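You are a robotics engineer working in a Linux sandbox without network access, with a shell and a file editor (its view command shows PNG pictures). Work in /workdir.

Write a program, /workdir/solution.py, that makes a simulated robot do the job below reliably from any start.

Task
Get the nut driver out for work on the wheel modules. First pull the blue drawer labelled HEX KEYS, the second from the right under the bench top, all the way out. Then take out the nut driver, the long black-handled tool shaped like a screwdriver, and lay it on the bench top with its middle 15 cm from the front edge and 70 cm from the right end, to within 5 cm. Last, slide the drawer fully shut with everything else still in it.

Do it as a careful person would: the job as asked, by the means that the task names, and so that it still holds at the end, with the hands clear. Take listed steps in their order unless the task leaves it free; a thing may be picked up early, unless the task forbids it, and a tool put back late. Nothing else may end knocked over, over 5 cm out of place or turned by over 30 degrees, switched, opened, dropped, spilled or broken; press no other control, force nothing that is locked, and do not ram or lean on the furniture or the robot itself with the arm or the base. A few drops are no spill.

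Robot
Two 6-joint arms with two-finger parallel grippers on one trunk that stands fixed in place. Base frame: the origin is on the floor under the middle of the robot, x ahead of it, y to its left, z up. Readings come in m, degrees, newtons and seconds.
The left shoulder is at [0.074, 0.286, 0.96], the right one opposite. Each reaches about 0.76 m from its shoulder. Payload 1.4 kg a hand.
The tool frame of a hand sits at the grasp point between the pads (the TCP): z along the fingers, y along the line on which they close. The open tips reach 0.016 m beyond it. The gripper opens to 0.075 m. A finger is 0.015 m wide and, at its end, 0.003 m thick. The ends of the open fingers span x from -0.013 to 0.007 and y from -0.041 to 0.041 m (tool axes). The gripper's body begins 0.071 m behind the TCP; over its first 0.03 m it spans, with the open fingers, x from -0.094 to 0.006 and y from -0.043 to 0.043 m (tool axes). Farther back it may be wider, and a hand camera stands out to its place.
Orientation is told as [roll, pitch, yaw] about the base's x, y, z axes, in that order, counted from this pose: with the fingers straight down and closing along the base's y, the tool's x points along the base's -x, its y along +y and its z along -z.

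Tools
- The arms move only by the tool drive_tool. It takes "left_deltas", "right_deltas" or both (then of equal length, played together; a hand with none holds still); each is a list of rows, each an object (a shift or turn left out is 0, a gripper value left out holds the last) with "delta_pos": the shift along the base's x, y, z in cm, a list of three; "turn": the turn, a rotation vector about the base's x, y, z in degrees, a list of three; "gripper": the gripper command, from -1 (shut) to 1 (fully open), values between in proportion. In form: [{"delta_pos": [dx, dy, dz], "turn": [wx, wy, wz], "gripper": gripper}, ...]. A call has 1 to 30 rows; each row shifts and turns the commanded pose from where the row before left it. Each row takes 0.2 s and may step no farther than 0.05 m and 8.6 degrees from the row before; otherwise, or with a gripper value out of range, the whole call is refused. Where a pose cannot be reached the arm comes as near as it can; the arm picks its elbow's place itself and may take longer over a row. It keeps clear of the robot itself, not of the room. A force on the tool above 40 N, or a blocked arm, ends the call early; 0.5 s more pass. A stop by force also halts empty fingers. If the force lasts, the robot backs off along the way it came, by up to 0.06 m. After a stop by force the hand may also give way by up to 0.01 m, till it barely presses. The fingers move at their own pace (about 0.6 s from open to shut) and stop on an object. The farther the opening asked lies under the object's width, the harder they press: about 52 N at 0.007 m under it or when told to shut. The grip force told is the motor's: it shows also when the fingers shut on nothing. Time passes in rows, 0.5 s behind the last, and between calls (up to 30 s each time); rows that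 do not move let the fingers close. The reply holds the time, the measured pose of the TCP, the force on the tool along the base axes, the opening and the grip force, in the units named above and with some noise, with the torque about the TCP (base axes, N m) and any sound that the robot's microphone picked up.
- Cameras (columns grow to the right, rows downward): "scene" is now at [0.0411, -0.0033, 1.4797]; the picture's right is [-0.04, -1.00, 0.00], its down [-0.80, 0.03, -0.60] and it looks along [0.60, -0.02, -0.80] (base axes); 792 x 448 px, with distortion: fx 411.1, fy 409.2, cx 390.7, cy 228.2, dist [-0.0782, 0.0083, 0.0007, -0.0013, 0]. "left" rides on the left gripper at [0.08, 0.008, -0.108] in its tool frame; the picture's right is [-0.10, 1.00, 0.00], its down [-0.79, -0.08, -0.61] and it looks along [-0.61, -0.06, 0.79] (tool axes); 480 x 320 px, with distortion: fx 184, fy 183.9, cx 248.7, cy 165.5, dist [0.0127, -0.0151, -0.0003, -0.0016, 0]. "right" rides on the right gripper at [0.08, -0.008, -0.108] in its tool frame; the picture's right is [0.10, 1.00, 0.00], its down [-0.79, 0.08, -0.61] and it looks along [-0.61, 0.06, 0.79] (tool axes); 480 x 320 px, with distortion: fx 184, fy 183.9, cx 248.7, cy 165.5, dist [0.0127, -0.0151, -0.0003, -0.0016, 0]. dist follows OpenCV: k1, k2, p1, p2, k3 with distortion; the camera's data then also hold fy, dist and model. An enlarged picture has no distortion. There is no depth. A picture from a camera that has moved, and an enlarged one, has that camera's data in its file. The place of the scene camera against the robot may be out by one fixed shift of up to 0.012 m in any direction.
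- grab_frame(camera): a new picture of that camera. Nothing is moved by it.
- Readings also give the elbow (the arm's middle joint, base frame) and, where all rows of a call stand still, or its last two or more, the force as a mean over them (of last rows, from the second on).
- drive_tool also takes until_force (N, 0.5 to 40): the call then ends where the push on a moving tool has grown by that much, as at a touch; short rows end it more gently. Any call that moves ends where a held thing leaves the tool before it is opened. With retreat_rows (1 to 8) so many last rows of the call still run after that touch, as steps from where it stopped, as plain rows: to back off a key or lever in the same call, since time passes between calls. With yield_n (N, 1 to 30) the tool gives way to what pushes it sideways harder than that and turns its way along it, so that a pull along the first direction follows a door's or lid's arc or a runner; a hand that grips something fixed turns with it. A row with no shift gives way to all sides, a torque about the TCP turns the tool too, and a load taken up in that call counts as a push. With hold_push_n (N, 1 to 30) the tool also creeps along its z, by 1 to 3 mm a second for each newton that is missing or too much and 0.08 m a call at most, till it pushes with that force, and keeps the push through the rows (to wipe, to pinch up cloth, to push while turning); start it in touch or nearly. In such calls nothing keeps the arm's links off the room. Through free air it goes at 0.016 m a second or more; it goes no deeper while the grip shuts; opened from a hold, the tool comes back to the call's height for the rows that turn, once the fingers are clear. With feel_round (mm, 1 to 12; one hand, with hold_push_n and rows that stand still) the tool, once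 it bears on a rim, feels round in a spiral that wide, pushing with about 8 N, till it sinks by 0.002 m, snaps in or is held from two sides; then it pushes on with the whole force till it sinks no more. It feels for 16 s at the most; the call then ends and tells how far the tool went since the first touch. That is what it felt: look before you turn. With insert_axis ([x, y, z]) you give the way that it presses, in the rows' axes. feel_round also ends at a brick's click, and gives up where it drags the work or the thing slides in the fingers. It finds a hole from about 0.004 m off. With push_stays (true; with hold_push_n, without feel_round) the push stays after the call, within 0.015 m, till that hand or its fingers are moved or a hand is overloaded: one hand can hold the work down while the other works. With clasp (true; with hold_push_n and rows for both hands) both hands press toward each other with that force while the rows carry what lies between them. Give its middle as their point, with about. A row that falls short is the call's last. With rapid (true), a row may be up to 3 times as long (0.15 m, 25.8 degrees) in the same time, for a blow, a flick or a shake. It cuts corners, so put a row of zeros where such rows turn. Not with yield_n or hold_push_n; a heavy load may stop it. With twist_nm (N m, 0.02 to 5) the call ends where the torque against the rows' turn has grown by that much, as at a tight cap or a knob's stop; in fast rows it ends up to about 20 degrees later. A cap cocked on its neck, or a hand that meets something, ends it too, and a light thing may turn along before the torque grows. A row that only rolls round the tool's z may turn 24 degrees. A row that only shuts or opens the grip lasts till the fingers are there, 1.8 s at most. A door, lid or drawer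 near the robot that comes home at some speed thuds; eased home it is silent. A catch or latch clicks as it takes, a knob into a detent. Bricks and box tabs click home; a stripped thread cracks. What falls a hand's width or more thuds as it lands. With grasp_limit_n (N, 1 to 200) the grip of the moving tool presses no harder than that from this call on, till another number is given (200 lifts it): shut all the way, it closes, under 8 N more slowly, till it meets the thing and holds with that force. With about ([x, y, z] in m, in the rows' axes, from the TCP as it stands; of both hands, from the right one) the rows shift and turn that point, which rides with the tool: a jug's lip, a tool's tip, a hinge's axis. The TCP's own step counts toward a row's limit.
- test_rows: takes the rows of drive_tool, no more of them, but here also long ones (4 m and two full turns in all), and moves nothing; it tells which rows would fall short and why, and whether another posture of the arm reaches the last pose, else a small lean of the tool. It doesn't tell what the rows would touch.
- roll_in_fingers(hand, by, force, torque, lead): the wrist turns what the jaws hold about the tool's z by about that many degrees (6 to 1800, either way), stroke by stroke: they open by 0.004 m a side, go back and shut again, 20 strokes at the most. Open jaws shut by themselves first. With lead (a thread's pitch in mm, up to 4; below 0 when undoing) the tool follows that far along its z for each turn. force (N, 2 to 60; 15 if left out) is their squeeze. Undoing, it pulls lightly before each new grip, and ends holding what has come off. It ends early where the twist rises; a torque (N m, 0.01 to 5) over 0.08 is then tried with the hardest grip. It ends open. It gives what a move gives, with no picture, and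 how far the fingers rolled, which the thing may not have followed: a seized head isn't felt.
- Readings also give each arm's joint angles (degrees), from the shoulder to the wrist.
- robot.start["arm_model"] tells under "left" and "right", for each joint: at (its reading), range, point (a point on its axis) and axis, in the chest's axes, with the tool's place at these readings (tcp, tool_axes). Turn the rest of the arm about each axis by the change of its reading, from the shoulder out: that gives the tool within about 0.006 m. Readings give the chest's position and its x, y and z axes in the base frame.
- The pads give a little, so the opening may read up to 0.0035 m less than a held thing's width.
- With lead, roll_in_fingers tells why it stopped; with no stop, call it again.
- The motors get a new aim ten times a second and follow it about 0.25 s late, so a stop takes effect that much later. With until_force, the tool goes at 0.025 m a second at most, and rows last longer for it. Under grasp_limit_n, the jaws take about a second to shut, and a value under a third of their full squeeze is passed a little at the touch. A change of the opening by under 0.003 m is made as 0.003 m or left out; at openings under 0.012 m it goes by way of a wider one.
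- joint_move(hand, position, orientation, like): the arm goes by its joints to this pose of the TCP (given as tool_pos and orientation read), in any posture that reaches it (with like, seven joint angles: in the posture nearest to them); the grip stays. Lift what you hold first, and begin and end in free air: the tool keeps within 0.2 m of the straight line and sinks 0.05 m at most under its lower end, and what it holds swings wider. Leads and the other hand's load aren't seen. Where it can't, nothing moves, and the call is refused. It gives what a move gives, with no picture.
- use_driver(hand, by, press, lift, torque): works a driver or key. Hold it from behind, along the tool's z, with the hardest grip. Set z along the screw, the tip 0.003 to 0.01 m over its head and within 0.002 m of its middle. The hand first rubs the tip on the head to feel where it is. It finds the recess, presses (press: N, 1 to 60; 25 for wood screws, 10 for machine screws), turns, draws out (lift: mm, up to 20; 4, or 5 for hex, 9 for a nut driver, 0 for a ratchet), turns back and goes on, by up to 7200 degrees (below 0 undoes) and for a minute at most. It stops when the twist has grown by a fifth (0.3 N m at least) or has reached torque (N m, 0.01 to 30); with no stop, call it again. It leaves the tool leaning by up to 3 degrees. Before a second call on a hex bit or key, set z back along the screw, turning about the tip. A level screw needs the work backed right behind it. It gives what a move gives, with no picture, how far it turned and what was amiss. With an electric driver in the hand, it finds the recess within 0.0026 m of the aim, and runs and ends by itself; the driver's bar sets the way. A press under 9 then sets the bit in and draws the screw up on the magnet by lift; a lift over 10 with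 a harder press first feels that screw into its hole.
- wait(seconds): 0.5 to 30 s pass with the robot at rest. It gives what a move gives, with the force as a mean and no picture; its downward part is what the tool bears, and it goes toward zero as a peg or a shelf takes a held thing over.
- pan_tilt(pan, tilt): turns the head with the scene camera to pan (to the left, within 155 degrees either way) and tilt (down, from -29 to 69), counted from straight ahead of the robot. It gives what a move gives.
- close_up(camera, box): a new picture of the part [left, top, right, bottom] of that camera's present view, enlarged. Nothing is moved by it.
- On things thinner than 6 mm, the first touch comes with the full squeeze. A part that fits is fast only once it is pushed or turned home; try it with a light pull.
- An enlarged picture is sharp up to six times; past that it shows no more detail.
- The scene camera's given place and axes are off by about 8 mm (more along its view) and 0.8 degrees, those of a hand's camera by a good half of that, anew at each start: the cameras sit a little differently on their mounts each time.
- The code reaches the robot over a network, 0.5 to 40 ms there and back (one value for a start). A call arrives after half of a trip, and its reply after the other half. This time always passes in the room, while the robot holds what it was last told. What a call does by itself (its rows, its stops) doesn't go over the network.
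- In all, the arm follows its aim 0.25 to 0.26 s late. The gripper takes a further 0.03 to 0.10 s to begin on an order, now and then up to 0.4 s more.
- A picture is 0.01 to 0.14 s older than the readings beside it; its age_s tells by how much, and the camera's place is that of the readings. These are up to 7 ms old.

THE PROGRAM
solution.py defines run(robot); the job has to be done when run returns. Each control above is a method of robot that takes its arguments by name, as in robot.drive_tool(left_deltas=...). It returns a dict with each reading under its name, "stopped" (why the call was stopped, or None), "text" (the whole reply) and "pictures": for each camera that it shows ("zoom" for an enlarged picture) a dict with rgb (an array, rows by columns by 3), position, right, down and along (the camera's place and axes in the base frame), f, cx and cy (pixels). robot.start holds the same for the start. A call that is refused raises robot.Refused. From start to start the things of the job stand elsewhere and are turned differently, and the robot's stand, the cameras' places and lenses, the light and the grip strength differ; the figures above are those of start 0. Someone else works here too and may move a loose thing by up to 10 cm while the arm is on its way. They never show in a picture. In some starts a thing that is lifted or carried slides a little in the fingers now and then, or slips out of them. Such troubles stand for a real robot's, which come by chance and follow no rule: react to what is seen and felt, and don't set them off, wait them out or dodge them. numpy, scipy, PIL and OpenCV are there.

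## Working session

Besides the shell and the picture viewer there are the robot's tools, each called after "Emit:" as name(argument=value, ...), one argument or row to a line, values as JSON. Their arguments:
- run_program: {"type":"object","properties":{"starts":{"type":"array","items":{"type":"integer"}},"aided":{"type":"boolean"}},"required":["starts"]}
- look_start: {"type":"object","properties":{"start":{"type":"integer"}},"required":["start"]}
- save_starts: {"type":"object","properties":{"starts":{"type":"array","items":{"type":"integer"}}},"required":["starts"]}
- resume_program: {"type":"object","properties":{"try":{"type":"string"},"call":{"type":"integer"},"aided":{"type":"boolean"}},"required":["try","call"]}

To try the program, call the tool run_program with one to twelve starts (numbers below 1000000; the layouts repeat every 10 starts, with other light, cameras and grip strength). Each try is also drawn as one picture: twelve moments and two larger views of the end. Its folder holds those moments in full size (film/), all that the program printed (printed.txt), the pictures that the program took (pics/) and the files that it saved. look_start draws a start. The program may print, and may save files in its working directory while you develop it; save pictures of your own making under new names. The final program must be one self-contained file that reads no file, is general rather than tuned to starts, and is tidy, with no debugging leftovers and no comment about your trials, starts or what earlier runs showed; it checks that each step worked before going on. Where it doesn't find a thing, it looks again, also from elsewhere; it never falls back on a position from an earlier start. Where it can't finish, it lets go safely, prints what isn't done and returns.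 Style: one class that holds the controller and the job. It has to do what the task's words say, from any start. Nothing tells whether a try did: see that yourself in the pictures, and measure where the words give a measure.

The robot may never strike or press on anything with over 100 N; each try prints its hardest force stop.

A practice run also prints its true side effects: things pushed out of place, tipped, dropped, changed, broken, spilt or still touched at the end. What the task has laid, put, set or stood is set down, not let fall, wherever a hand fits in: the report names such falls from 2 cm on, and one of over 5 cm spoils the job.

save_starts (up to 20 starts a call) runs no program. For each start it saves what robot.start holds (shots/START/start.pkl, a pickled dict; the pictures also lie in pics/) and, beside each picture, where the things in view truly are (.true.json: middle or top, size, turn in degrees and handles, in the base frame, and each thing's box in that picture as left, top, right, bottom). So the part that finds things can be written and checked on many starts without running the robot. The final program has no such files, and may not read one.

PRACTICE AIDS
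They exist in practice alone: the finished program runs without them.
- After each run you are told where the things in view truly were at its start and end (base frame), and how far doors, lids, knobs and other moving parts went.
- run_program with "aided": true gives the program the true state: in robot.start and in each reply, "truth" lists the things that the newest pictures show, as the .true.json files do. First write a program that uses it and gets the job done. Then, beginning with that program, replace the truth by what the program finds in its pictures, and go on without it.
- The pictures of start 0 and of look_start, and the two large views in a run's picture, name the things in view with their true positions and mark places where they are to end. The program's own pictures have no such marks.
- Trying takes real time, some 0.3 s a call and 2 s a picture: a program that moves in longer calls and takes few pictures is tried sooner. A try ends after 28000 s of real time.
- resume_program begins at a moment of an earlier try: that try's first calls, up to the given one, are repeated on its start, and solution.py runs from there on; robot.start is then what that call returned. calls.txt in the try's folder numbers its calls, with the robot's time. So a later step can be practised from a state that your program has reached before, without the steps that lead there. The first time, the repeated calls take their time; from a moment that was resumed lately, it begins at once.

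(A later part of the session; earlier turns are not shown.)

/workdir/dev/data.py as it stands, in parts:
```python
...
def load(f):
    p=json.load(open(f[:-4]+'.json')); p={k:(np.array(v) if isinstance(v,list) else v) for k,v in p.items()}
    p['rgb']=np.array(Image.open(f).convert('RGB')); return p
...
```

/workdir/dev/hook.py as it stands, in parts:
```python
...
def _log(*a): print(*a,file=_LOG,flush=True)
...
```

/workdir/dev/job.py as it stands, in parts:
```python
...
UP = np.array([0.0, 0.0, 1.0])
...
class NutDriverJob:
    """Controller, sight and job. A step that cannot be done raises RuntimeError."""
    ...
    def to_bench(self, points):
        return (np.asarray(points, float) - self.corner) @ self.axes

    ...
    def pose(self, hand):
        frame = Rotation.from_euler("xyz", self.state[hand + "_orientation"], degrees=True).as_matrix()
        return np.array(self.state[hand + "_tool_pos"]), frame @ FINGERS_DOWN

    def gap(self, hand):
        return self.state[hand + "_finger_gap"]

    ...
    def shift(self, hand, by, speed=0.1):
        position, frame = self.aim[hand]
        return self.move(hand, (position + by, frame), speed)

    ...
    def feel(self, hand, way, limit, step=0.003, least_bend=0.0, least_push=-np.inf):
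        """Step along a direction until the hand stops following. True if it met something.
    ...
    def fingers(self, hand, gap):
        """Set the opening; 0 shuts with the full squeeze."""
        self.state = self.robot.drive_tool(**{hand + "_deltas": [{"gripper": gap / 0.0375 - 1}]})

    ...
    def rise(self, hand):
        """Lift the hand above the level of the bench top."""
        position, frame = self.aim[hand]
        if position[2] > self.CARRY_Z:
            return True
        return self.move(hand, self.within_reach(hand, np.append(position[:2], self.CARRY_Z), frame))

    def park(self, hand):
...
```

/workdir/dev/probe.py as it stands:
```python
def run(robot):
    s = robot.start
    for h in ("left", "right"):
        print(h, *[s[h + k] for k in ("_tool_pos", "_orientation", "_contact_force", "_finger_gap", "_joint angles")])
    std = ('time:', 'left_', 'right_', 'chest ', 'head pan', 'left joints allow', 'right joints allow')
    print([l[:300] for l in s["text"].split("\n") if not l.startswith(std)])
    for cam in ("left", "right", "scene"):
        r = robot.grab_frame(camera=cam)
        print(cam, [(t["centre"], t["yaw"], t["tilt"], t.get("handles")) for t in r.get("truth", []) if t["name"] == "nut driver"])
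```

View /workdir/m2.png

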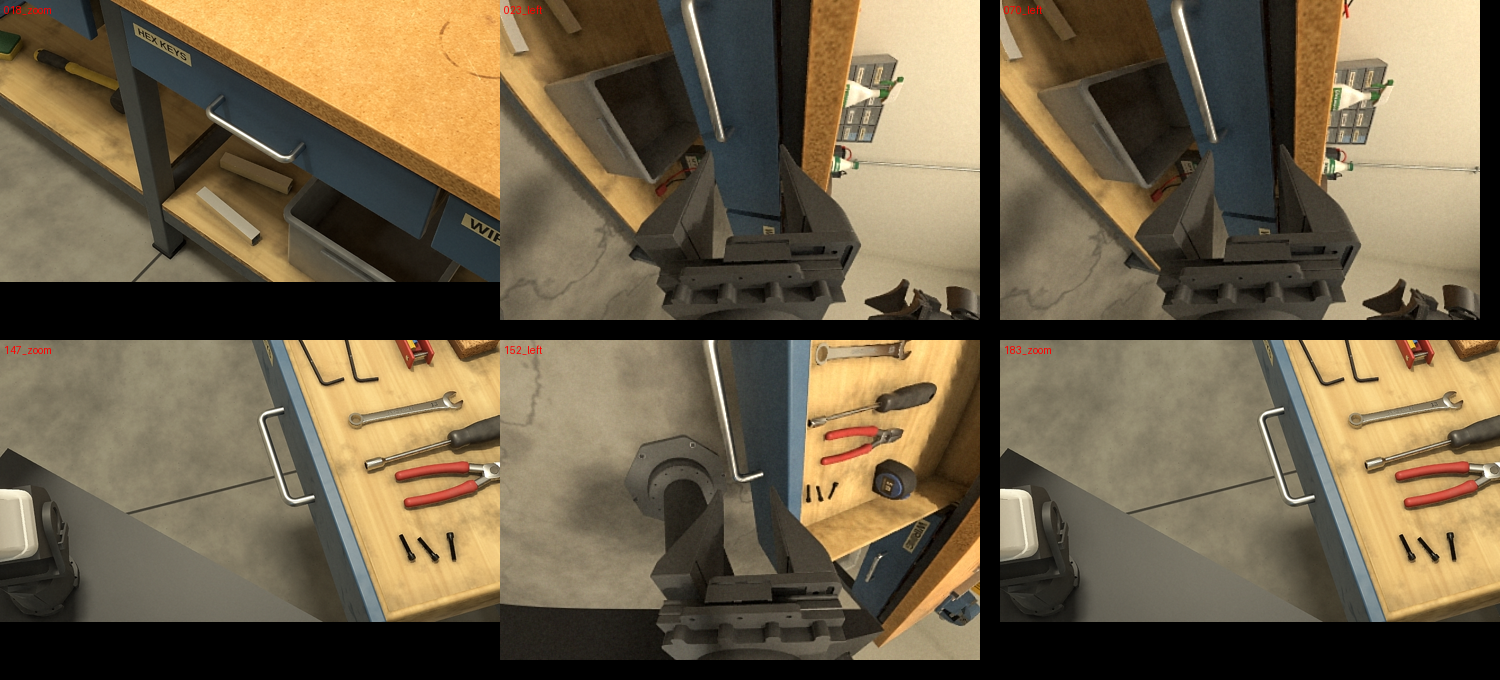

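```bash
cd /workdir && cat > dev/hook3.py <<'EOF'


# ---- practice logging: the driver in the fingers ----
def _inhand(self,tag):
    self.robot.grab_frame(camera='right')
    t=self.robot.truth.get('nut driver')
    if not t: return
    p,f=self.pose('right'); h=np.array(t['handles'][0]); c=np.array(t['centre']); a=(c-h)/np.linalg.norm(c-h)
    _log('HELD',tag,'tcp',self.to_bench(p),'handle in tool',(h-p)@f,'axis in tool',a@f,'tilt',t['tilt'],'gap',self.gap('right'))
_carry=NutDriverJob.carry
_on=[False]
def _carry2(self,*a):
    _inhand(self,'gripped'); _on[0]=True
    try: return _carry(self,*a)
    finally: _on[0]=False; _inhand(self,'end')
NutDriverJob.carry=_carry2
_follow=NutDriverJob.follow
def _follow2(self,*a):
    r=_follow(self,*a)
    if _on[0]: _inhand(self,'  step')
    return r
NutDriverJob.follow=_follow2
EOF
cat dev/job.py dev/hook.py dev/hook3.py > solution.py
```

```text
(no output)
```

Emit:
run_program(
  starts=[114,118,116,105,107,104],
  aided=true,
)

```text
start 114: the program ran to its end; ended at 328 s after 259 calls; force stops 1, the hardest at 40 N; side effects: none; picture: runs/030_start114/film.png
truly, at the start (base frame, m): hex key drawer middle [0.814, -0.255, 0.71], slid to 0.0 (shut 0.0, open 0.4); workbench right end top [0.424, -0.594, 0.86], turned -135.0 degrees; flanged bearing middle [0.481, -0.665, 0.864], turned -55.0 degrees; flanged bearing middle [0.46, -0.707, 0.864], turned -35.0 degrees; spur gear middle [0.548, -0.619, 0.866], turned 173.0 degrees; wiring drawer middle [0.435, -0.633, 0.71], slid to 0.0 (shut 0.0, open 0.4); square tube middle [0.41, -0.813, 0.873], turned -133.0 degrees; big spur gear middle [0.629, -0.566, 0.866], turned 9.0 degrees; wash tub middle [0.552, -0.756, 0.895], turned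 -135.0 degrees
truly, at the end (base frame, m): hex key drawer middle [0.814, -0.255, 0.71], slid to -0.0 (shut 0.0, open 0.4); nut driver middle [0.622, -0.317, 0.875], turned -121.0 degrees; flanged bearing middle [0.481, -0.665, 0.864], turned -55.0 degrees; flanged bearing middle [0.46, -0.707, 0.864], turned -35.0 degrees; spur gear middle [0.548, -0.619, 0.866], turned 173.0 degrees; wiring drawer middle [0.435, -0.633, 0.71], slid to 0.0 (shut 0.0, open 0.4); square tube middle [0.41, -0.813, 0.873], turned -133.0 degrees; big spur gear middle [0.629, -0.566, 0.866], turned 9.0 degrees; wash tub middle [0.552, -0.756, 0.895], turned -135.0 degrees
truly, parts that move: hex key drawer slides from 0 (shut) to 400 (open) mm: 0 at the start, 0 to 400 on the way, -0 at the end; wiring drawer slides from 0 (shut) to 400 (open) mm: 0 at the start, 0 to 0 on the way, 0 at the end
Done: the nut driver lies in its place and the drawer is shut.

start 118: the program ran to its end; ended at 234 s after 172 calls; force stops 1, the hardest at 40 N; side effects: none; picture: runs/030_start118/film.png
truly, at the start (base frame, m): hex key drawer middle [0.814, -0.255, 0.71], slid to 0.0 (shut 0.0, open 0.4); workbench right end top [0.424, -0.594, 0.86], turned -135.0 degrees; flanged bearing middle [0.481, -0.665, 0.864], turned -55.0 degrees; flanged bearing middle [0.46, -0.707, 0.864], turned -35.0 degrees; spur gear middle [0.548, -0.619, 0.866], turned 173.0 degrees; wiring drawer middle [0.435, -0.633, 0.71], slid to 0.0 (shut 0.0, open 0.4); square tube middle [0.41, -0.813, 0.873], turned -133.0 degrees; big spur gear middle [0.629, -0.566, 0.866], turned 9.0 degrees; wash tub middle [0.552, -0.756, 0.895], turned -135.0 degrees
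truly, at the end (base frame, m): hex key drawer middle [0.814, -0.255, 0.71], slid to -0.0 (shut 0.0, open 0.4); nut driver middle [0.613, -0.313, 0.875], turned 62.0 degrees; flanged bearing middle [0.481, -0.665, 0.864], turned -55.0 degrees; flanged bearing middle [0.46, -0.707, 0.864], turned -35.0 degrees; spur gear middle [0.548, -0.619, 0.866], turned 173.0 degrees; wiring drawer middle [0.435, -0.633, 0.71], slid to 0.0 (shut 0.0, open 0.4); square tube middle [0.41, -0.813, 0.873], turned -133.0 degrees; big spur gear middle [0.629, -0.566, 0.866], turned 9.0 degrees; wash tub middle [0.552, -0.756, 0.895], turned -135.0 degrees
truly, parts that move: hex key drawer slides from 0 (shut) to 400 (open) mm: 0 at the start, 0 to 400 on the way, -0 at the end; wiring drawer slides from 0 (shut) to 400 (open) mm: 0 at the start, 0 to 0 on the way, 0 at the end
Done: the nut driver lies in its place and the drawer is shut.

start 116: the program ran to its end; ended at 293 s after 231 calls; force stops 0; side effects: none; picture: runs/030_start116/film.png
truly, at the start (base frame, m): hex key drawer middle [0.814, -0.255, 0.71], slid to 0.0 (shut 0.0, open 0.4); workbench right end top [0.424, -0.594, 0.86], turned -135.0 degrees; flanged bearing middle [0.481, -0.665, 0.864], turned -55.0 degrees; flanged bearing middle [0.46, -0.707, 0.864], turned -35.0 degrees; spur gear middle [0.548, -0.619, 0.866], turned 173.0 degrees; wiring drawer middle [0.435, -0.633, 0.71], slid to 0.0 (shut 0.0, open 0.4); square tube middle [0.41, -0.813, 0.873], turned -133.0 degrees; big spur gear middle [0.629, -0.566, 0.866], turned 9.0 degrees; wash tub middle [0.552, -0.756, 0.895], turned -135.0 degrees
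truly, at the end (base frame, m): hex key drawer middle [0.814, -0.255, 0.71], slid to -0.0 (shut 0.0, open 0.4); nut driver middle [0.619, -0.329, 0.872], turned 74.0 degrees; workbench right end top [0.424, -0.594, 0.86], turned -135.0 degrees; flanged bearing middle [0.46, -0.707, 0.864], turned -35.0 degrees; spur gear middle [0.548, -0.619, 0.866], turned 173.0 degrees; wiring drawer middle [0.435, -0.633, 0.71], slid to 0.0 (shut 0.0, open 0.4); square tube middle [0.41, -0.813, 0.873], turned -133.0 degrees; big spur gear middle [0.629, -0.566, 0.866], turned 9.0 degrees; wash tub middle [0.552, -0.756, 0.895], turned -135.0 degrees
truly, parts that move: hex key drawer slides from 0 (shut) to 400 (open) mm: 0 at the start, 0 to 400 on the way, -0 at the end; wiring drawer slides from 0 (shut) to 400 (open) mm: 0 at the start, 0 to 0 on the way, 0 at the end
Done: the nut driver lies in its place and the drawer is shut.

start 105: the program ran to its end; ended at 273 s after 224 calls; force stops 0; side effects: none; picture: runs/030_start105/film.png
truly, at the start (base frame, m): hex key drawer middle [0.778, -0.219, 0.71], slid to 0.0 (shut 0.0, open 0.4); workbench right end top [0.389, -0.559, 0.86], turned -135.0 degrees; flanged bearing middle [0.446, -0.629, 0.864], turned -55.0 degrees; flanged bearing middle [0.424, -0.672, 0.864], turned -35.0 degrees; spur gear middle [0.513, -0.583, 0.866], turned 173.0 degrees; square tube middle [0.375, -0.778, 0.873], turned -133.0 degrees; wiring drawer middle [0.4, -0.598, 0.71], slid to 0.0 (shut 0.0, open 0.4); big spur gear middle [0.594, -0.53, 0.866], turned 9.0 degrees; insulating tape middle [0.453, -0.396, 0.698], turned -135.0 degrees; wash tub middle [0.516, -0.721, 0.895], turned -135.0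 degrees; grease brush middle [0.64, -0.584, 0.864], turned -132.0 degrees
truly, at the end (base frame, m): hex key drawer middle [0.778, -0.219, 0.71], slid to -0.0 (shut 0.0, open 0.4); nut driver middle [0.579, -0.295, 0.875], turned 76.0 degrees; workbench right end top [0.389, -0.559, 0.86], turned -135.0 degrees; flanged bearing middle [0.446, -0.629, 0.864], turned -55.0 degrees; flanged bearing middle [0.424, -0.672, 0.864], turned -35.0 degrees; spur gear middle [0.513, -0.583, 0.866], turned 173.0 degrees; square tube middle [0.375, -0.778, 0.873], turned -133.0 degrees; wiring drawer middle [0.4, -0.598, 0.71], slid to 0.0 (shut 0.0, open 0.4); big spur gear middle [0.594, -0.53, 0.866], turned 9.0 degrees; wash tub middle [0.516, -0.721, 0.895], turned -135.0 degrees; grease brush middle [0.64, -0.584, 0.864], turned -132.0 degrees
truly, parts that move: hex key drawer slides from 0 (shut) to 400 (open) mm: 0 at the start, 0 to 400 on the way, -0 at the end; wiring drawer slides from 0 (shut) to 400 (open) mm: 0 at the start, 0 to 0 on the way, 0 at the end; module four wheel turns from 0 (shut) to 360 (open) degrees: -0 at the start, -0 to -0 on the way, -0 at the end; module four steering fork turns from 0 (shut) to 360 (open) degrees: 42 at the start, 42 to 42 on the way, 42 at the end
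Done: the nut driver lies in its place and the drawer is shut.

start 107: the program ran to its end; ended at 251 s after 204 calls; force stops 0; side effects: none; picture: runs/030_start107/film.png
truly, at the start (base frame, m): hex key drawer middle [0.778, -0.29, 0.71], slid to 0.0 (shut 0.0, open 0.4); workbench right end top [0.389, -0.629, 0.86], turned -135.0 degrees
truly, at the end (base frame, m): hex key drawer middle [0.778, -0.29, 0.71], slid to -0.0 (shut 0.0, open 0.4); nut driver middle [0.581, -0.378, 0.875], turned -101.0 degrees; workbench right end top [0.389, -0.629, 0.86], turned -135.0 degrees; flanged bearing middle [0.446, -0.7, 0.864], turned -55.0 degrees; flanged bearing middle [0.424, -0.742, 0.864], turned -35.0 degrees; spur gear middle [0.513, -0.654, 0.866], turned 173.0 degrees; wiring drawer middle [0.4, -0.668, 0.71], slid to 0.0 (shut 0.0, open 0.4); big spur gear middle [0.594, -0.601, 0.866], turned 9.0 degrees; square tube middle [0.375, -0.848, 0.873], turned -133.0 degrees; wash tub middle [0.516, -0.792, 0.895], turned -135.0 degrees
truly, parts that move: hex key drawer slides from 0 (shut) to 400 (open) mm: 0 at the start, 0 to 400 on the way, -0 at the end; wiring drawer slides from 0 (shut) to 400 (open) mm: 0 at the start, 0 to 0 on the way, 0 at the end; module four wheel turns from 0 (shut) to 360 (open) degrees: -0 at the start, -0 to -0 on the way, -0 at the end; module four steering fork turns from 0 (shut) to 360 (open) degrees: 42 at the start, 42 to 42 on the way, 42 at the end
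Done: the nut driver lies in its place and the drawer is shut.

start 104: the program ran to its end; ended at 305 s after 233 calls; force stops 1, the hardest at 40 N; side effects: none; picture: runs/030_start104/film.png
truly, at the start (base frame, m): hex key drawer middle [0.814, -0.255, 0.71], slid to 0.0 (shut 0.0, open 0.4); workbench right end top [0.424, -0.594, 0.86], turned -135.0 degrees; flanged bearing middle [0.481, -0.665, 0.864], turned -55.0 degrees; flanged bearing middle [0.46, -0.707, 0.864], turned -35.0 degrees; spur gear middle [0.548, -0.619, 0.866], turned 173.0 degrees; wiring drawer middle [0.435, -0.633, 0.71], slid to 0.0 (shut 0.0, open 0.4); square tube middle [0.41, -0.813, 0.873], turned -133.0 degrees; big spur gear middle [0.629, -0.566, 0.866], turned 9.0 degrees; wash tub middle [0.552, -0.756, 0.895], turned -135.0 degrees
truly, at the end (base frame, m): hex key drawer middle [0.814, -0.255, 0.71], slid to -0.0 (shut 0.0, open 0.4); nut driver middle [0.61, -0.331, 0.875], turned 74.0 degrees; workbench right end top [0.424, -0.594, 0.86], turned -135.0 degrees; flanged bearing middle [0.481, -0.665, 0.864], turned -55.0 degrees; flanged bearing middle [0.46, -0.707, 0.864], turned -35.0 degrees; spur gear middle [0.548, -0.619, 0.866], turned 173.0 degrees; wiring drawer middle [0.435, -0.633, 0.71], slid to 0.0 (shut 0.0, open 0.4); square tube middle [0.41, -0.813, 0.873], turned -133.0 degrees; big spur gear middle [0.629, -0.566, 0.866], turned 9.0 degrees; red wire spool middle [0.495, -0.636, 0.714], turned -135.0 degrees; wash tub middle [0.552, -0.756, 0.895], turned -135.0 degrees
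truly, parts that move: hex key drawer slides from 0 (shut) to 400 (open) mm: 0 at the start, 0 to 400 on the way, -0 at the end; wiring drawer slides from 0 (shut) to 400 (open) mm: 0 at the start, 0 to 0 on the way, 0 at the end
Done: the nut driver lies in its place and the drawer is shut.
```

```bash
cd /workdir && cp dev/job.py solution.py; for d in runs/030_start*; do echo == $d; grep -E "^HELD|!!|grab_bar|open_drawer" $d/log.txt | cut -c1-170; done
```

```text
== runs/030_start104
.grab_bar() -> True  [#42 0.5s]
  !! #45 stopped in row 8 (left hand): the force on the tool passed its limit at 40 N (the readings are from after the stop); the commanded pose is now the measured one |
.grab_bar() -> True  [#74 0.4s]
open_drawer() -> None  [#104 2.8s]
HELD gripped tcp [-0.126  0.888  0.714] handle in tool [-0.013 -0.003  0.012] axis in tool [ 0.986  0.015 -0.167] tilt 4 gap 0.0322
HELD   step tcp [-0.128  0.879  0.738] handle in tool [-0.012 -0.004  0.013] axis in tool [ 0.985  0.016 -0.17 ] tilt 6 gap 0.0322
HELD   step tcp [-0.127  0.883  0.937] handle in tool [-0.012 -0.004  0.013] axis in tool [ 0.987  0.031 -0.16 ] tilt 6 gap 0.0322
HELD   step tcp [0.147 0.66  0.947] handle in tool [-0.009 -0.004  0.011] axis in tool [ 0.986  0.022 -0.165] tilt 1 gap 0.0322
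HELD   step tcp [0.165 0.659 0.914] handle in tool [-0.009 -0.003  0.011] axis in tool [ 0.986  0.014 -0.169] tilt 0 gap 0.0322
HELD   step tcp [0.166 0.66  0.885] handle in tool [-0.009 -0.003  0.011] axis in tool [ 0.987  0.027 -0.159] tilt 1 gap 0.0322
HELD end tcp [0.166 0.66  0.885] handle in tool [-0.009 -0.003  0.011] axis in tool [ 0.987  0.027 -0.159] tilt 1 gap 0.0322
.grab_bar_again(([0.327 0.189 0.725],z[ 0.25 -0.3  -0.92])) -> True  [#166 0.3s]
== runs/030_start105
.grab_bar() -> True  [#27 0.4s]
open_drawer() -> None  [#61 1.2s]
HELD gripped tcp [-0.251  0.88   0.715] handle in tool [-0.001 -0.009  0.01 ] axis in tool [-1.     0.024 -0.001] tilt 0 gap 0.0324
HELD   step tcp [-0.25   0.875  0.741] handle in tool [-0.001 -0.01   0.012] axis in tool [-1.     0.023 -0.   ] tilt 2 gap 0.0324
HELD   step tcp [-0.25   0.877  0.936] handle in tool [ 0.002 -0.01   0.013] axis in tool [-1.     0.013 -0.006] tilt 10 gap 0.0324
HELD   step tcp [0.123 0.655 0.948] handle in tool [0.012 0.002 0.007] axis in tool [-0.999  0.026  0.044] tilt 23 gap 0.0324
  !! #93 stopped in row 7 (right hand): the held thing left the tool; the commanded pose is now the measured one | stopped
HELD   step tcp [0.141 0.662 0.919] handle in tool [ 0.013 -0.017  0.054] axis in tool [-0.985  0.166 -0.053] tilt 22 gap 0.0
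HELD end tcp [0.141 0.662 0.919] handle in tool [ 0.013 -0.017  0.054] axis in tool [-0.985  0.166 -0.053] tilt 22 gap 0.0
HELD gripped tcp [0.174 0.664 0.886] handle in tool [0.007 0.002 0.011] axis in tool [-0.999  0.031 -0.013] tilt 21 gap 0.0328
HELD   step tcp [0.174 0.663 0.923] handle in tool [0.007 0.002 0.012] axis in tool [-0.999  0.036 -0.005] tilt 22 gap 0.0328
HELD   step tcp [0.174 0.663 0.956] handle in tool [0.007 0.001 0.012] axis in tool [-0.999  0.045 -0.02 ] tilt 21 gap 0.0328
HELD   step tcp [0.162 0.642 0.951] handle in tool [0.006 0.002 0.014] axis in tool [-0.999  0.03  -0.023] tilt 23 gap 0.0328
HELD   step tcp [0.177 0.65  0.916] handle in tool [0.006 0.002 0.013] axis in tool [-0.999  0.033 -0.019] tilt 22 gap 0.0328
HELD   step tcp [0.178 0.651 0.887] handle in tool [0.006 0.002 0.013] axis in tool [-0.999  0.034 -0.016] tilt 21 gap 0.0328
HELD end tcp [0.178 0.651 0.887] handle in tool [0.006 0.002 0.013] axis in tool [-0.999  0.034 -0.016] tilt 21 gap 0.0328
.grab_bar_again(([0.349 0.268 0.723],z[ 0.32 -0.32 -0.89])) -> True  [#160 0.3s]
== runs/030_start107
.grab_bar() -> True  [#32 0.4s]
open_drawer() -> None  [#69 1.2s]
HELD gripped tcp [-0.248  0.862  0.708] handle in tool [ 0.008 -0.     0.004] axis in tool [-0.999  0.047  0.005] tilt 1 gap 0.0332
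HELD   step tcp [-0.251  0.85   0.732] handle in tool [ 0.007 -0.001  0.006] axis in tool [-0.999  0.047 -0.003] tilt 3 gap 0.0332
HELD   step tcp [-0.251  0.855  0.941] handle in tool [ 0.009 -0.     0.005] axis in tool [-0.998  0.059 -0.005] tilt 4 gap 0.0332
HELD   step tcp [0.099 0.722 0.949] handle in tool [ 0.01  -0.004  0.002] axis in tool [-0.998  0.064  0.021] tilt 12 gap 0.0332
HELD   step tcp [0.114 0.729 0.914] handle in tool [ 0.01  -0.003  0.002] axis in tool [-0.998  0.057  0.017] tilt 13 gap 0.0332
HELD   step tcp [0.115 0.728 0.881] handle in tool [ 0.009 -0.003  0.001] axis in tool [-0.997  0.065  0.032] tilt 14 gap 0.0332
HELD end tcp [0.115 0.728 0.881] handle in tool [ 0.009 -0.003  0.001] axis in tool [-0.997  0.065  0.032] tilt 14 gap 0.0332
.grab_bar_again(([0.349 0.196 0.722],z[ 0.33 -0.33 -0.89])) -> True  [#137 0.3s]
== runs/030_start114
  !! #44 stopped in row 1 (left hand): the force on the tool passed its limit at 40 N (the readings are from after the stop); the commanded pose is now the measured one |
.grab_bar() -> False  [#44 0.5s]
.grab_bar() -> True  [#82 0.4s]
open_drawer() -> None  [#117 2.7s]
HELD gripped tcp [-0.134  0.873  0.714] handle in tool [-0.022 -0.003  0.013] axis in tool [ 0.985  0.    -0.175] tilt 6 gap 0.0311
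HELD   step tcp [-0.137  0.862  0.737] handle in tool [-0.021 -0.003  0.015] axis in tool [ 0.981 -0.017 -0.193] tilt 8 gap 0.0311
HELD   step tcp [-0.135  0.866  0.937] handle in tool [-0.021 -0.003  0.014] axis in tool [ 0.983 -0.006 -0.186] tilt 4 gap 0.0311
HELD   step tcp [0.09  0.74  0.949] handle in tool [-0.022  0.003  0.012] axis in tool [ 0.985 -0.009 -0.173] tilt 49 gap 0.0311
HELD   step tcp [0.11  0.752 0.908] handle in tool [-0.023  0.003  0.013] axis in tool [ 0.984 -0.013 -0.175] tilt 49 gap 0.0311
HELD   step tcp [0.113 0.755 0.886] handle in tool [-0.022  0.002  0.013] axis in tool [ 0.985 -0.015 -0.17 ] tilt 49 gap 0.0311
HELD end tcp [0.113 0.755 0.886] handle in tool [-0.022  0.002  0.013] axis in tool [ 0.985 -0.015 -0.17 ] tilt 49 gap 0.0311
.grab_bar_again(([0.335 0.186 0.704],z[ 0.25 -0.3  -0.92])) -> True  [#179 0.3s]
== runs/030_start116
.grab_bar() -> True  [#34 0.4s]
open_drawer() -> None  [#67 1.1s]
HELD gripped tcp [-0.244  0.871  0.725] handle in tool [ 0.001 -0.003  0.021] axis in tool [-0.999  0.034  0.005] tilt 1 gap 0.0322
HELD   step tcp [-0.246  0.861  0.748] handle in tool [ 0.001 -0.003  0.023] axis in tool [-0.994  0.031  0.103] tilt 7 gap 0.032
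HELD   step tcp [-0.244  0.865  0.939] handle in tool [ 0.005 -0.004  0.023] axis in tool [-0.803  0.022  0.596] tilt 37 gap 0.0312
  !! #94 stopped in row 22 (right hand): the held thing left the tool; the commanded pose is now the measured one | stopped
HELD   step tcp [0.106 0.663 0.949] handle in tool [-0.038  0.015  0.075] axis in tool [-0.956  0.293 -0.007] tilt 101 gap 0.0
HELD end tcp [0.106 0.663 0.949] handle in tool [-0.038  0.015  0.075] axis in tool [-0.956  0.293 -0.007] tilt 101 gap 0.0
HELD gripped tcp [0.118 0.708 0.884] handle in tool [-0.001  0.001  0.009] axis in tool [-0.998  0.011  0.064] tilt 102 gap 0.0312
HELD   step tcp [0.117 0.706 0.923] handle in tool [-0.002  0.001  0.008] axis in tool [-0.997  0.012  0.07 ] tilt 103 gap 0.0312
HELD   step tcp [0.116 0.706 0.943] handle in tool [-0.002  0.001  0.009] axis in tool [-0.998  0.006  0.059] tilt 101 gap 0.0312
HELD   step tcp [0.16  0.638 0.946] handle in tool [-0.001  0.002  0.01 ] axis in tool [-0.998 -0.001  0.055] tilt 100 gap 0.0312
HELD   step tcp [0.177 0.648 0.913] handle in tool [-0.002  0.002  0.009] axis in tool [-0.998  0.001  0.057] tilt 99 gap 0.0312
HELD   step tcp [0.179 0.652 0.885] handle in tool [-0.001  0.002  0.01 ] axis in tool [-0.999 -0.003  0.054] tilt 97 gap 0.0312
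HELD end tcp [0.179 0.652 0.885] handle in tool [-0.001  0.002  0.01 ] axis in tool [-0.999 -0.003  0.054] tilt 97 gap 0.0312
.grab_bar_again(([0.328 0.178 0.72 ],z[ 0.27 -0.31 -0.91])) -> True  [#163 0.3s]
== runs/030_start118
.grab_bar() -> True  [#29 0.4s]
  !! #50 stopped in row 2 (left hand): the force on the tool passed its limit at 40 N (the readings are from after the stop); the commanded pose is now the measured one |
open_drawer() -> None  [#57 1.1s]
HELD gripped tcp [-0.243  0.88   0.719] handle in tool [ 0.001 -0.013  0.012] axis in tool [-1.     0.009 -0.012] tilt 1 gap 0.032
HELD   step tcp [-0.245  0.873  0.744] handle in tool [ 0.002 -0.014  0.014] axis in tool [-1.     0.018 -0.014] tilt 0 gap 0.032
HELD   step tcp [-0.243  0.876  0.935] handle in tool [ 0.005 -0.014  0.016] axis in tool [-0.999  0.034 -0.015] tilt 11 gap 0.032
HELD   step tcp [0.121 0.645 0.944] handle in tool [0.017 0.004 0.014] axis in tool [-0.999  0.037 -0.029] tilt 28 gap 0.032
HELD   step tcp [0.142 0.651 0.914] handle in tool [0.017 0.004 0.014] axis in tool [-0.999  0.044 -0.027] tilt 29 gap 0.032
HELD   step tcp [0.141 0.653 0.89 ] handle in tool [0.019 0.003 0.014] axis in tool [-1.     0.026 -0.015] tilt 29 gap 0.032
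HELD end tcp [0.141 0.653 0.89 ] handle in tool [0.019 0.003 0.014] axis in tool [-1.     0.026 -0.015] tilt 29 gap 0.032
.grab_bar_again(([0.329 0.176 0.741],z[ 0.3  -0.3  -0.91])) -> True  [#116 0.3s]
```

```bash
cd /workdir && f(){ grep -E "^ +#($2) " runs/030_start$1/log.txt | sed 's/  */ /g; s/\[ /[/g' | cut -c1-150; }; echo 114; grep -E "^grip|find_bar" runs/030_start114/log.txt | sed 's/  */ /g' | cut -c1-120 | head -8; f 114 '19|21|24|30|34|36|38|40|42|43|44|45|58|70|76|80|81|82|83|84|85|86|90|100|104|106|108|109|110'; echo 104; f 104 '21|30|36|39|40|41|42|43|44|45|46'; echo 118; f 118 '28|29|33|40|45|47|48|49|50|51'
```

```text
114
..find_bar({pic},[ 0.641 -0.084 0.724],0.150,0.030) -> [ 0.642 -0.083 0.724] [#14 0.2s]
..find_bar({pic},[ 0.642 -0.083 0.724],0.050,0.050) -> [ 0.639 -0.083 0.723] [#16 0.1s]
grip (-1, 0, 71)
..find_bar({pic},[ 0.639 -0.083 0.736],0.040,0.040) -> [ 0.632 -0.071 0.705] [#20 0.1s]
...find_bar({pic},[0.357 0.201 0.724],0.040,0.050) -> None [#51 0.1s]
...find_bar({pic},[0.357 0.201 0.724],0.040,0.050) -> None [#53 0.2s]
...find_bar({pic},[0.498 0.059 0.724],0.040,0.220) -> [ 0.585 -0.08 0.787] [#55 0.3s]
..find_bar({pic},[ 0.635 -0.088 0.736],0.040,0.040) -> [ 0.631 -0.072 0.705] [#59 0.1s]
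 #19 t31.5 l n8 [0.5659, -0.0513, 0.765] [69.5, -0.1, -135.2] F [-4.6, 3.2, 4.9] g 0.056 q [37 66 0 98 -53 82 -93]
 #21 t33.5 l n7 [0.5948, -0.0747, 0.7196] [70.7, 0.1, -135.2] F [-3.5, 3.6, 4.4] g 0.056 q [37 80 0 80 -50 82 -93]
 #24 t36.3 l n2 [0.6018, -0.0813, 0.7169] [70.7, 0.1, -135.3] F [-3.2, 2.4, 4.0] g 0.056 q [37 81 0 76 -48 82 -93]
 #30 t41.8 l n2 [0.614, -0.093, 0.7108] [70.7, 0.1, -135.3] F [-3.7, 3.8, 4.1] g 0.056 q [37 85 0 68 -44 82 -93]
 #34 t45.5 l n2 [0.6218, -0.1011, 0.7071] [70.7, 0.2, -135.3] F [-3.6, 4.3, 3.4] g 0.056 q [37 88 0 62 -40 82 -93]
 #36 t47.3 l n2 [0.626, -0.1054, 0.705] [70.7, 0.2, -135.3] F [-5.3, 5.1, 5.4] g 0.056 q [37 90 0 58 -39 83 -93]
 #38 t49.1 l n2 [0.6299, -0.1086, 0.7032] [70.7, 0.2, -135.4] F [-6.8, 6.6, 5.9] g 0.056 q [38 92 0 55 -37 83 -93]
 #40 t51.0 l n2 [0.6338, -0.1132, 0.7006] [70.7, 0.2, -135.4] F [-9.7, 9.1, 8.0] g 0.056 q [38 94 0 51 -35 83 -93]
 #42 t52.8 l n2 [0.6363, -0.1153, 0.6975] [71.1, 0.5, -134.9] F [-13.0, 9.5, 6.8] g 0.056 q [38 96 0 47 -34 83 -93]
 #43 t53.7 l n2 [0.6382, -0.1159, 0.6958] [71.9, 1.1, -134.4] F [-20.7, 16.2, 10.0] g 0.0562 q [38 97 0 45 -34 84 -93]
 #44 t54.5 l n1 [0.6389, -0.115, 0.696] [72.0, 1.1, -134.3] F [-4.3, 3.0, 3.1] g 0.0419 q [38 97 0 45 -34 84 -93]
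 #45 t55.5 l n2 [0.6398, -0.1128, 0.7011] [73.4, 1.9, -133.9] F [0.1, -0.2, 0.7] g 0.0419 q [38 97 0 46 -36 85 -94]
 #58 t82.1 l n8 [0.5656, -0.052, 0.7722] [71.5, 0.7, -134.2] F [-4.7, 4.3, 5.6] g 0.056 q [37 66 0 99 -56 84 -93]
 #70 t93.3 l n2 [0.6145, -0.0983, 0.7093] [72.7, 0.9, -134.6] F [-7.6, 5.2, 6.3] g 0.056 q [38 88 0 65 -46 84 -93]
 #76 t98.8 l n2 [0.6265, -0.1106, 0.7042] [72.7, 0.9, -134.6] F [-4.0, 3.9, 4.2] g 0.056 q [38 92 0 55 -40 84 -93]
 #80 t102.5 l n2 [0.6342, -0.118, 0.6993] [72.7, 1.0, -134.6] F [-15.2, 11.9, 10.4] g 0.0562 q [38 96 0 47 -36 84 -93]
 #81 t103.4 l n2 [0.6353, -0.1189, 0.6977] [73.1, 1.3, -134.2] F [-17.0, 13.0, 10.4] g 0.0562 q [38 97 0 46 -36 85 -93]
 #82 t104.5 l n1 [0.637, -0.1199, 0.7001] [73.5, -1.5, -133.2] F [-8.3, 6.6, 7.2] g 0.0106 q [38 97 0 45 -36 85 -90]
 #83 t107.3 l n10 [0.5583, -0.0367, 0.7003] [58.6, -1.7, -133.6] F [8.9, -7.1, -5.8] g 0.0113 q [36 71 0 94 -43 83 -92]
 #84 t109.9 l n10 [0.4786, 0.0457, 0.7009] [42.8, -1.3, -133.4] F [6.5, -7.0, -5.1] g 0.0106 q [34 54 0 119 -36 82 -96]
 #85 t112.4 l n10 [0.3989, 0.1254, 0.7034] [27.4, -1.6, -133.9] F [7.4, -7.3, -7.7] g 0.0108 q [30 41 0 137 -24 82 -101]
 #86 t113.8 l n4 [0.3693, 0.1542, 0.7046] [22.9, -1.7, -133.9] F [8.8, -6.4, -11.4] g 0.011 q [29 37 0 142 -21 83 -103]
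 #90 t117.4 l n2 [0.3632, 0.1597, 0.7045] [22.5, -1.7, -133.9] F [8.5, -7.1, -12.3] g 0.0108 q [28 36 0 144 -22 83 -104]
 #100 t126.6 l n2 [0.3476, 0.174, 0.7039] [22.1, -1.9, -133.8] F [7.5, -8.8, -13.8] g 0.0108 q [27 35 0 149 -24 82 -105]
 #104 t130.3 l n2 [0.3412, 0.1801, 0.7039] [21.8, -2.0, -133.9] F [7.3, -7.8, -12.6] g 0.011 q [26 34 0 150 -25 82 -106]
 #106 t132.2 l n2 [0.3386, 0.1827, 0.7039] [21.9, -2.0, -133.9] F [7.6, -8.2, -13.0] g 0.011 q [26 34 0 151 -26 82 -106]
 #108 t134.0 l n2 [0.3353, 0.1858, 0.7038] [21.8, -2.1, -133.9] F [8.6, -8.7, -13.5] g 0.011 q [26 34 0 152 -26 82 -106]
 #109 t134.9 l n2 [0.3348, 0.1867, 0.7036] [21.9, -2.1, -133.9] F [7.5, -10.1, -16.3] g 0.011 q [26 34 0 152 -27 82 -106]
 #110 t135.8 l n2 [0.3347, 0.1867, 0.7036] [21.9, -2.2, -133.9] F [9.1, -10.2, -15.5] g 0.011 q [26 34 0 152 -27 81 -106]
104
 #21 t34.5 l n7 [0.5994, -0.0744, 0.7163] [70.7, 0.1, -134.5] F [-4.3, 2.0, 3.6] g 0.0561 q [37 81 0 78 -49 83 -93]
 #30 t42.9 l n2 [0.6185, -0.0925, 0.707] [70.8, 0.1, -134.6] F [-7.6, 6.8, 7.3] g 0.0561 q [37 87 0 65 -43 83 -93]
 #36 t48.6 l n2 [0.632, -0.1028, 0.7013] [70.7, 0.1, -134.6] F [-8.9, 7.8, 7.9] g 0.0561 q [37 92 0 55 -38 83 -93]
 #39 t51.4 l n2 [0.6384, -0.1091, 0.6988] [70.8, 0.1, -134.7] F [-4.9, 3.7, 4.2] g 0.0561 q [37 94 0 49 -34 83 -93]
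 #40 t52.4 l n2 [0.6405, -0.1106, 0.6974] [70.8, 0.1, -134.7] F [-10.0, 7.3, 6.8] g 0.0561 q [37 95 0 47 -33 83 -93]
 #41 t53.3 l n2 [0.6416, -0.1113, 0.6967] [71.5, 0.6, -134.2] F [-17.2, 13.2, 9.0] g 0.0561 q [37 97 0 46 -34 84 -93]
 #42 t54.5 l n1 [0.6434, -0.1127, 0.6996] [72.0, -1.5, -133.5] F [-10.6, 8.3, 7.3] g 0.0102 q [37 97 0 45 -33 84 -90]
 #43 t57.0 l n10 [0.5661, -0.0347, 0.6993] [57.4, -1.5, -133.7] F [9.5, -6.5, -1.9] g 0.0102 q [36 71 0 92 -40 82 -93]
 #44 t59.6 l n10 [0.4881, 0.0441, 0.6995] [42.0, -1.2, -133.6] F [9.7, -5.8, -3.7] g 0.0105 q [33 55 0 116 -33 82 -97]
 #45 t61.7 l n10 [0.4309, 0.101, 0.6998] [31.3, -1.4, -133.4] F [-4.0, 1.9, 2.9] g 0.0105 q [31 45 0 129 -25 82 -100]
 #46 t62.4 l n1 [0.431, 0.1012, 0.6999] [31.3, -1.4, -133.3] F [-4.0, 2.2, 0.8] g 0.0105 q [31 45 0 129 -25 82 -100]
118
 #28 t41.1 l n2 [0.6034, -0.1132, 0.7675] [70.8, 0.7, -133.6] F [-18.6, 14.9, 10.2] g 0.0556 q [40 76 0 74 -40 87 -92]
 #29 t42.2 l n1 [0.6009, -0.1098, 0.7523] [68.4, -3.4, -132.3] F [-11.2, 7.8, 6.5] g 0.012 q [40 76 0 73 -38 87 -88]
 #33 t51.2 l n4 [0.3442, 0.1587, 0.7414] [23.5, -1.6, -131.6] F [8.8, -7.9, -21.2] g 0.012 q [31 24 0 150 -17 84 -99]
 #40 t57.8 l n2 [0.336, 0.1677, 0.7413] [23.7, -1.5, -131.5] F [10.5, -8.2, -22.0] g 0.012 q [31 23 0 152 -19 84 -99]
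 #45 t62.5 l n2 [0.3273, 0.176, 0.7414] [23.3, -1.5, -131.6] F [10.4, -7.3, -24.8] g 0.012 q [30 22 0 155 -20 84 -100]
 #47 t64.3 l n2 [0.3259, 0.1771, 0.7412] [23.5, -1.5, -131.6] F [13.3, -8.7, -27.4] g 0.012 q [30 22 0 155 -20 84 -100]
 #48 t65.3 l n2 [0.3251, 0.1777, 0.7406] [23.6, -1.5, -131.7] F [14.1, -10.1, -28.8] g 0.012 q [30 22 0 156 -21 84 -100]
 #49 t66.2 l n2 [0.325, 0.1784, 0.741] [23.9, -1.6, -131.7] F [15.3, -10.2, -30.2] g 0.012 q [30 22 0 156 -21 84 -100]
 #50 t67.3 l n2 [0.329, 0.1764, 0.7409] [25.2, -1.8, -131.2] F [1.8, 0.1, -1.8] g 0.012 q [29 23 0 156 -23 83 -100]
 #51 t68.1 l n1 [0.329, 0.1765, 0.7409] [25.1, -1.7, -131.2] F [0.8, -1.3, -5.8] g 0.012 q [29 23 0 156 -23 83 -100]
```

```bash
cd /workdir && cat > dev/harness.py <<'EOF'
"""python3 dev/harness.py START BODYFILE: practice build that runs BODY with the job object j from a resumed moment."""
import pickle,json,sys,textwrap
import numpy as np
s=pickle.load(open('shots/%s/start.pkl'%sys.argv[1],'rb'))
js=json.dumps({k:s[k] for k in ('arm_model','chest position','chest axes')},default=lambda a:np.asarray(a).tolist())
src=open('dev/job.py').read()+'''

import json
def run(robot):
    class R:
        Refused=robot.Refused
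        start={**robot.start,**json.loads(%r)}
        def __getattr__(s,n): return getattr(robot,n)
    np.set_printoptions(precision=3,suppress=True,linewidth=200)
    j=NutDriverJob(R())
    def held(tag):
        t=[t for t in robot.grab_frame(camera='right')['truth'] if t['name']=='nut driver'][0]
        p,f=j.pose('right'); h=np.array(t['handles'][0]); c=np.array(t['centre']); a=(c-h)/np.linalg.norm(c-h)
        print(tag,p,'handle',(h-p)@f,'axis',a@f,'gap',j.gap('right'),'F',j.state['right_contact_force'])
''' % js + textwrap.indent(open(sys.argv[2]).read(),'    ')
open('solution.py','w').write(src)
EOF
cat > dev/b1.py <<'EOF'
p,f=j.pose('right'); j.aim['right']=(p+0.008*f[:,2],f)
held('start')
j.fingers('right',0.038); held('narrow')
print(j.feel('right',f[:,2],0.021)); held('felt')
j.fingers('right',0.0); held('shut')
j.shift('right',0.05*UP,0.06); j.rise('right'); held('risen')
EOF
python3 dev/harness.py 108 dev/b1.py
```

```text
(no output)
```

Emit:
resume_program(
  try="027_start116",
  call=86,
  aided=true,
)

```text
start 116: the program ran to its end; ended at 125 s after 14 calls; force stops 0; side effects: nut driver is still touched; picture: runs/031_start116/film.png
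truly, at the start (base frame, m): hex key drawer middle [0.814, -0.255, 0.71], slid to 0.0 (shut 0.0, open 0.4); workbench right end top [0.424, -0.594, 0.86], turned -135.0 degrees; flanged bearing middle [0.481, -0.665, 0.864], turned -55.0 degrees; flanged bearing middle [0.46, -0.707, 0.864], turned -35.0 degrees; spur gear middle [0.548, -0.619, 0.866], turned 173.0 degrees; wiring drawer middle [0.435, -0.633, 0.71], slid to 0.0 (shut 0.0, open 0.4); square tube middle [0.41, -0.813, 0.873], turned -133.0 degrees; big spur gear middle [0.629, -0.566, 0.866], turned 9.0 degrees; wash tub middle [0.552, -0.756, 0.895], turned -135.0 degrees
truly, at the end (base frame, m): hex key drawer middle [0.531, 0.028, 0.71], slid to 0.4 (shut 0.0, open 0.4); nut driver middle [0.498, 0.014, 0.926], turned -45.0 degrees; workbench right end top [0.424, -0.594, 0.86], turned -135.0 degrees; pliers middle [0.462, -0.034, 0.697], turned -49.0 degrees; spanner middle [0.534, 0.081, 0.693], turned -47.0 degrees; cap screw middle [0.341, -0.006, 0.693], turned 140.0 degrees; cap screw middle [0.353, -0.031, 0.693], turned 155.0 degrees; cap screw middle [0.371, -0.057, 0.693], turned 120.0 degrees; tape measure middle [0.456, -0.152, 0.722], turned -125.0 degrees; hex key middle [0.59, 0.18, 0.691], turned -143.0 degrees; hex key middle [0.555, 0.23, 0.691], turned -130.0 degrees; hex key set middle [0.654, 0.131, 0.703], turned -135.0 degrees; sanding block middle [0.718, 0.067, 0.704], turned -130.0 degrees
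truly, parts that move: hex key drawer slides from 0 (shut) to 400 (open) mm: 0 at the start, 0 to 400 on the way, 400 at the end; wiring drawer slides from 0 (shut) to 400 (open) mm: 0 at the start, 0 to 0 on the way, 0 at the end
start [0.456 0.056 0.726] handle [ 0.006 -0.001  0.022] axis [-1.    -0.008 -0.003] gap 0.0541 F [-6.6, -4.7, 4.2]
narrow [0.458 0.058 0.722] handle [ 0.006 -0.004  0.018] axis [-1.    -0.009 -0.002] gap 0.0381 F [-3.3, -2.5, 1.5]
True
felt [0.461 0.06  0.712] handle [ 0.006 -0.005  0.008] axis [-1.    -0.019 -0.005] gap 0.0381 F [1.6, 1.1, 3.2]
shut [0.46  0.06  0.712] handle [ 0.005 -0.002  0.007] axis [-1.    -0.02  -0.005] gap 0.0326 F [-5.8, -5.1, 4.7]
risen [0.455 0.056 0.934] handle [ 0.009 -0.003  0.009] axis [-1.    -0.009 -0.006] gap 0.0326 F [-1.9, -0.8, -4.0]
```

```bash
cd /workdir && cp dev/probe.py solution.py
```

```text
(no output)
```

Emit:
resume_program(
  try="027_start114",
  call=151,
  aided=true,
)

```text
start 114: the program ran to its end; ended at 186 s after 3 calls; force stops 2, the hardest at 40 N; side effects: drawer is still touched; picture: runs/032_start114/film.png
truly, at the start (base frame, m): hex key drawer middle [0.814, -0.255, 0.71], slid to 0.0 (shut 0.0, open 0.4); workbench right end top [0.424, -0.594, 0.86], turned -135.0 degrees; flanged bearing middle [0.481, -0.665, 0.864], turned -55.0 degrees; flanged bearing middle [0.46, -0.707, 0.864], turned -35.0 degrees; spur gear middle [0.548, -0.619, 0.866], turned 173.0 degrees; wiring drawer middle [0.435, -0.633, 0.71], slid to 0.0 (shut 0.0, open 0.4); square tube middle [0.41, -0.813, 0.873], turned -133.0 degrees; big spur gear middle [0.629, -0.566, 0.866], turned 9.0 degrees; wash tub middle [0.552, -0.756, 0.895], turned -135.0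 degrees
truly, at the end (base frame, m): hex key drawer middle [0.536, 0.023, 0.71], slid to 0.3921 (shut 0.0, open 0.4); nut driver middle [0.509, 0.007, 0.704], turned 136.0 degrees; workbench right end top [0.424, -0.594, 0.86], turned -135.0 degrees; cap screw middle [0.346, -0.011, 0.693], turned 140.0 degrees; hex key middle [0.561, 0.224, 0.691], turned -130.0 degrees; cap screw middle [0.358, -0.036, 0.693], turned 155.0 degrees; spanner middle [0.54, 0.076, 0.693], turned -47.0 degrees; hex key middle [0.596, 0.175, 0.691], turned -143.0 degrees; pliers middle [0.467, -0.04, 0.697], turned -49.0 degrees; cap screw middle [0.376, -0.062, 0.693], turned 120.0 degrees; hex key set middle [0.66, 0.125, 0.703], turned -135.0 degrees; flanged bearing middle [0.481, -0.665, 0.864], turned -55.0 degrees; flanged bearing middle [0.46, -0.707, 0.864], turned -35.0 degrees; spur gear middle [0.548, -0.619, 0.866], turned 173.0 degrees; tape measure middle [0.462, -0.157, 0.722], turned -125.0 degrees; wiring drawer middle [0.435, -0.633, 0.71], slid to 0.0 (shut 0.0, open 0.4)
truly, parts that move: hex key drawer slides from 0 (shut) to 400 (open) mm: 0 at the start, 0 to 392.2 on the way, 392.1 at the end; wiring drawer slides from 0 (shut) to 400 (open) mm: 0 at the start, 0 to 0 on the way, 0 at the end
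left [0.3464, 0.1956, 0.7245] [19.5, -0.5, -133.6] [-4.8, 1.0, 7.1] 0.0117 [24.1, 27.7, 0.0, 149.6, -15.5, 83.1, -108.3]
right [0.2516, -0.4789, 1.0189] [-10.7, -11.5, 0.9] [-0.5, 0.9, -0.1] 0.0751 [-36.2, -8.5, 0.0, 103.6, 69.4, 91.7, -36.3]
['stops so far: 2, the hardest at 40 N']
left [([0.509, 0.007, 0.704], 136.0, 0, [[0.558, -0.04, 0.704]])]
right [([0.509, 0.007, 0.704], 136.0, 0, [[0.558, -0.04, 0.704]])]
scene [([0.509, 0.007, 0.704], 136.0, 0, [[0.558, -0.04, 0.704]])]
```

```bash
cd /workdir && cp dev/job.py solution.py; cat dev/ed.py
```

```text
P='/workdir/dev/job.py'
s=open(P).read()
def rep(a,b,n=1):
    global s
    assert s.count(a)>=1,a
    assert n==0 or s.count(a)==n,(s.count(a),a)
    s=s.replace(a,b)
def cut(start,end,new):
    global s
    i=s.index(start); k=s.index(end,i) if end else len(s)
    s=s[:i]+new+s[k:]
def save(): open(P,'w').write(s)
```

```bash
cd /workdir && cat > dev/pull.py <<'EOF'
import re,glob,sys,ast
import numpy as np
o=np.array([-.7071,.7071,0])
for f in sorted(sum((glob.glob('runs/%s_start*/log.txt'%r) for r in sys.argv[1:]),[])):
    L=open(f).read().split('\n'); rows=[]; on=False
    for l in L:
        if 'slide_drawer' in l and not on: on=True; rows=[]; continue
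        if on and ('park(' in l): break
        m=re.match(r' +#(\d+) t\S+ l n2 (\[.*?\]) (\[.*?\]) F (\[.*?\]) g (\S+) q \[(.*)\]',l)
        if on and m: rows.append((np.array(ast.literal_eval(m[2]))@o,np.array(ast.literal_eval(m[4])),int(m[6].split()[3])))
    if len(rows)<4: print(f,'-'); continue
    P=[-r[1]@o for r in rows]
    print(f[5:-8],'n',len(rows),'way %.0f'%(1000*(max(r[0] for r in rows)-rows[0][0])),'median %.1f'%np.median(P),'max sliding %.1f'%max(P[:-5] or [0]),'max %.1f'%max(P),'Fz %.0f..%.0f'%(min(r[1][2] for r in rows),max(r[1][2] for r in rows)),'elbow',max(r[2] for r in rows))
EOF
python3 dev/pull.py 016 017 030
```

```text
016_start21 n 22 way 39 median 11.4 max sliding 12.2 max 18.7 Fz -14..-6 elbow 151
016_start22 n 24 way 44 median 13.4 max sliding 15.7 max 16.4 Fz -10..-5 elbow 139
016_start23 n 22 way 39 median 12.7 max sliding 13.4 max 19.2 Fz -24..-15 elbow 148
016_start25 n 21 way 38 median 12.9 max sliding 13.6 max 15.8 Fz -12..-7 elbow 142
016_start26 n 20 way 35 median 10.9 max sliding 11.6 max 16.3 Fz -16..-10 elbow 157
016_start28 n 18 way 34 median 13.5 max sliding 14.9 max 15.2 Fz -20..-15 elbow 143
017_start30 n 19 way 36 median 11.7 max sliding 12.1 max 17.3 Fz -19..-7 elbow 146
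017_start31 n 20 way 36 median 11.2 max sliding 12.0 max 15.7 Fz -9..-4 elbow 145
017_start33 n 22 way 39 median 12.3 max sliding 14.0 max 21.1 Fz -27..-16 elbow 148
017_start34 n 30 way 58 median 12.1 max sliding 13.2 max 15.2 Fz -10..-4 elbow 156
017_start37 n 23 way 42 median 13.7 max sliding 15.0 max 17.0 Fz -13..-8 elbow 145
017_start39 n 25 way 47 median 13.3 max sliding 14.1 max 19.4 Fz -15..-10 elbow 151
017_start40 n 18 way 33 median 10.4 max sliding 11.6 max 16.7 Fz -16..-7 elbow 146
017_start47 n 19 way 33 median 10.8 max sliding 11.3 max 15.5 Fz -17..-12 elbow 159
runs/030_start104/log.txt -
030_start105 n 23 way 41 median 13.4 max sliding 14.5 max 18.0 Fz -11..-6 elbow 140
030_start107 n 26 way 48 median 13.6 max sliding 14.6 max 18.1 Fz -15..-7 elbow 143
030_start114 n 25 way 46 median 11.7 max sliding 12.6 max 13.6 Fz -16..-8 elbow 153
030_start116 n 22 way 40 median 11.2 max sliding 12.2 max 15.2 Fz -15..-9 elbow 155
030_start118 n 17 way 27 median 12.7 max sliding 13.8 max 18.0 Fz -30..-2 elbow 156
```

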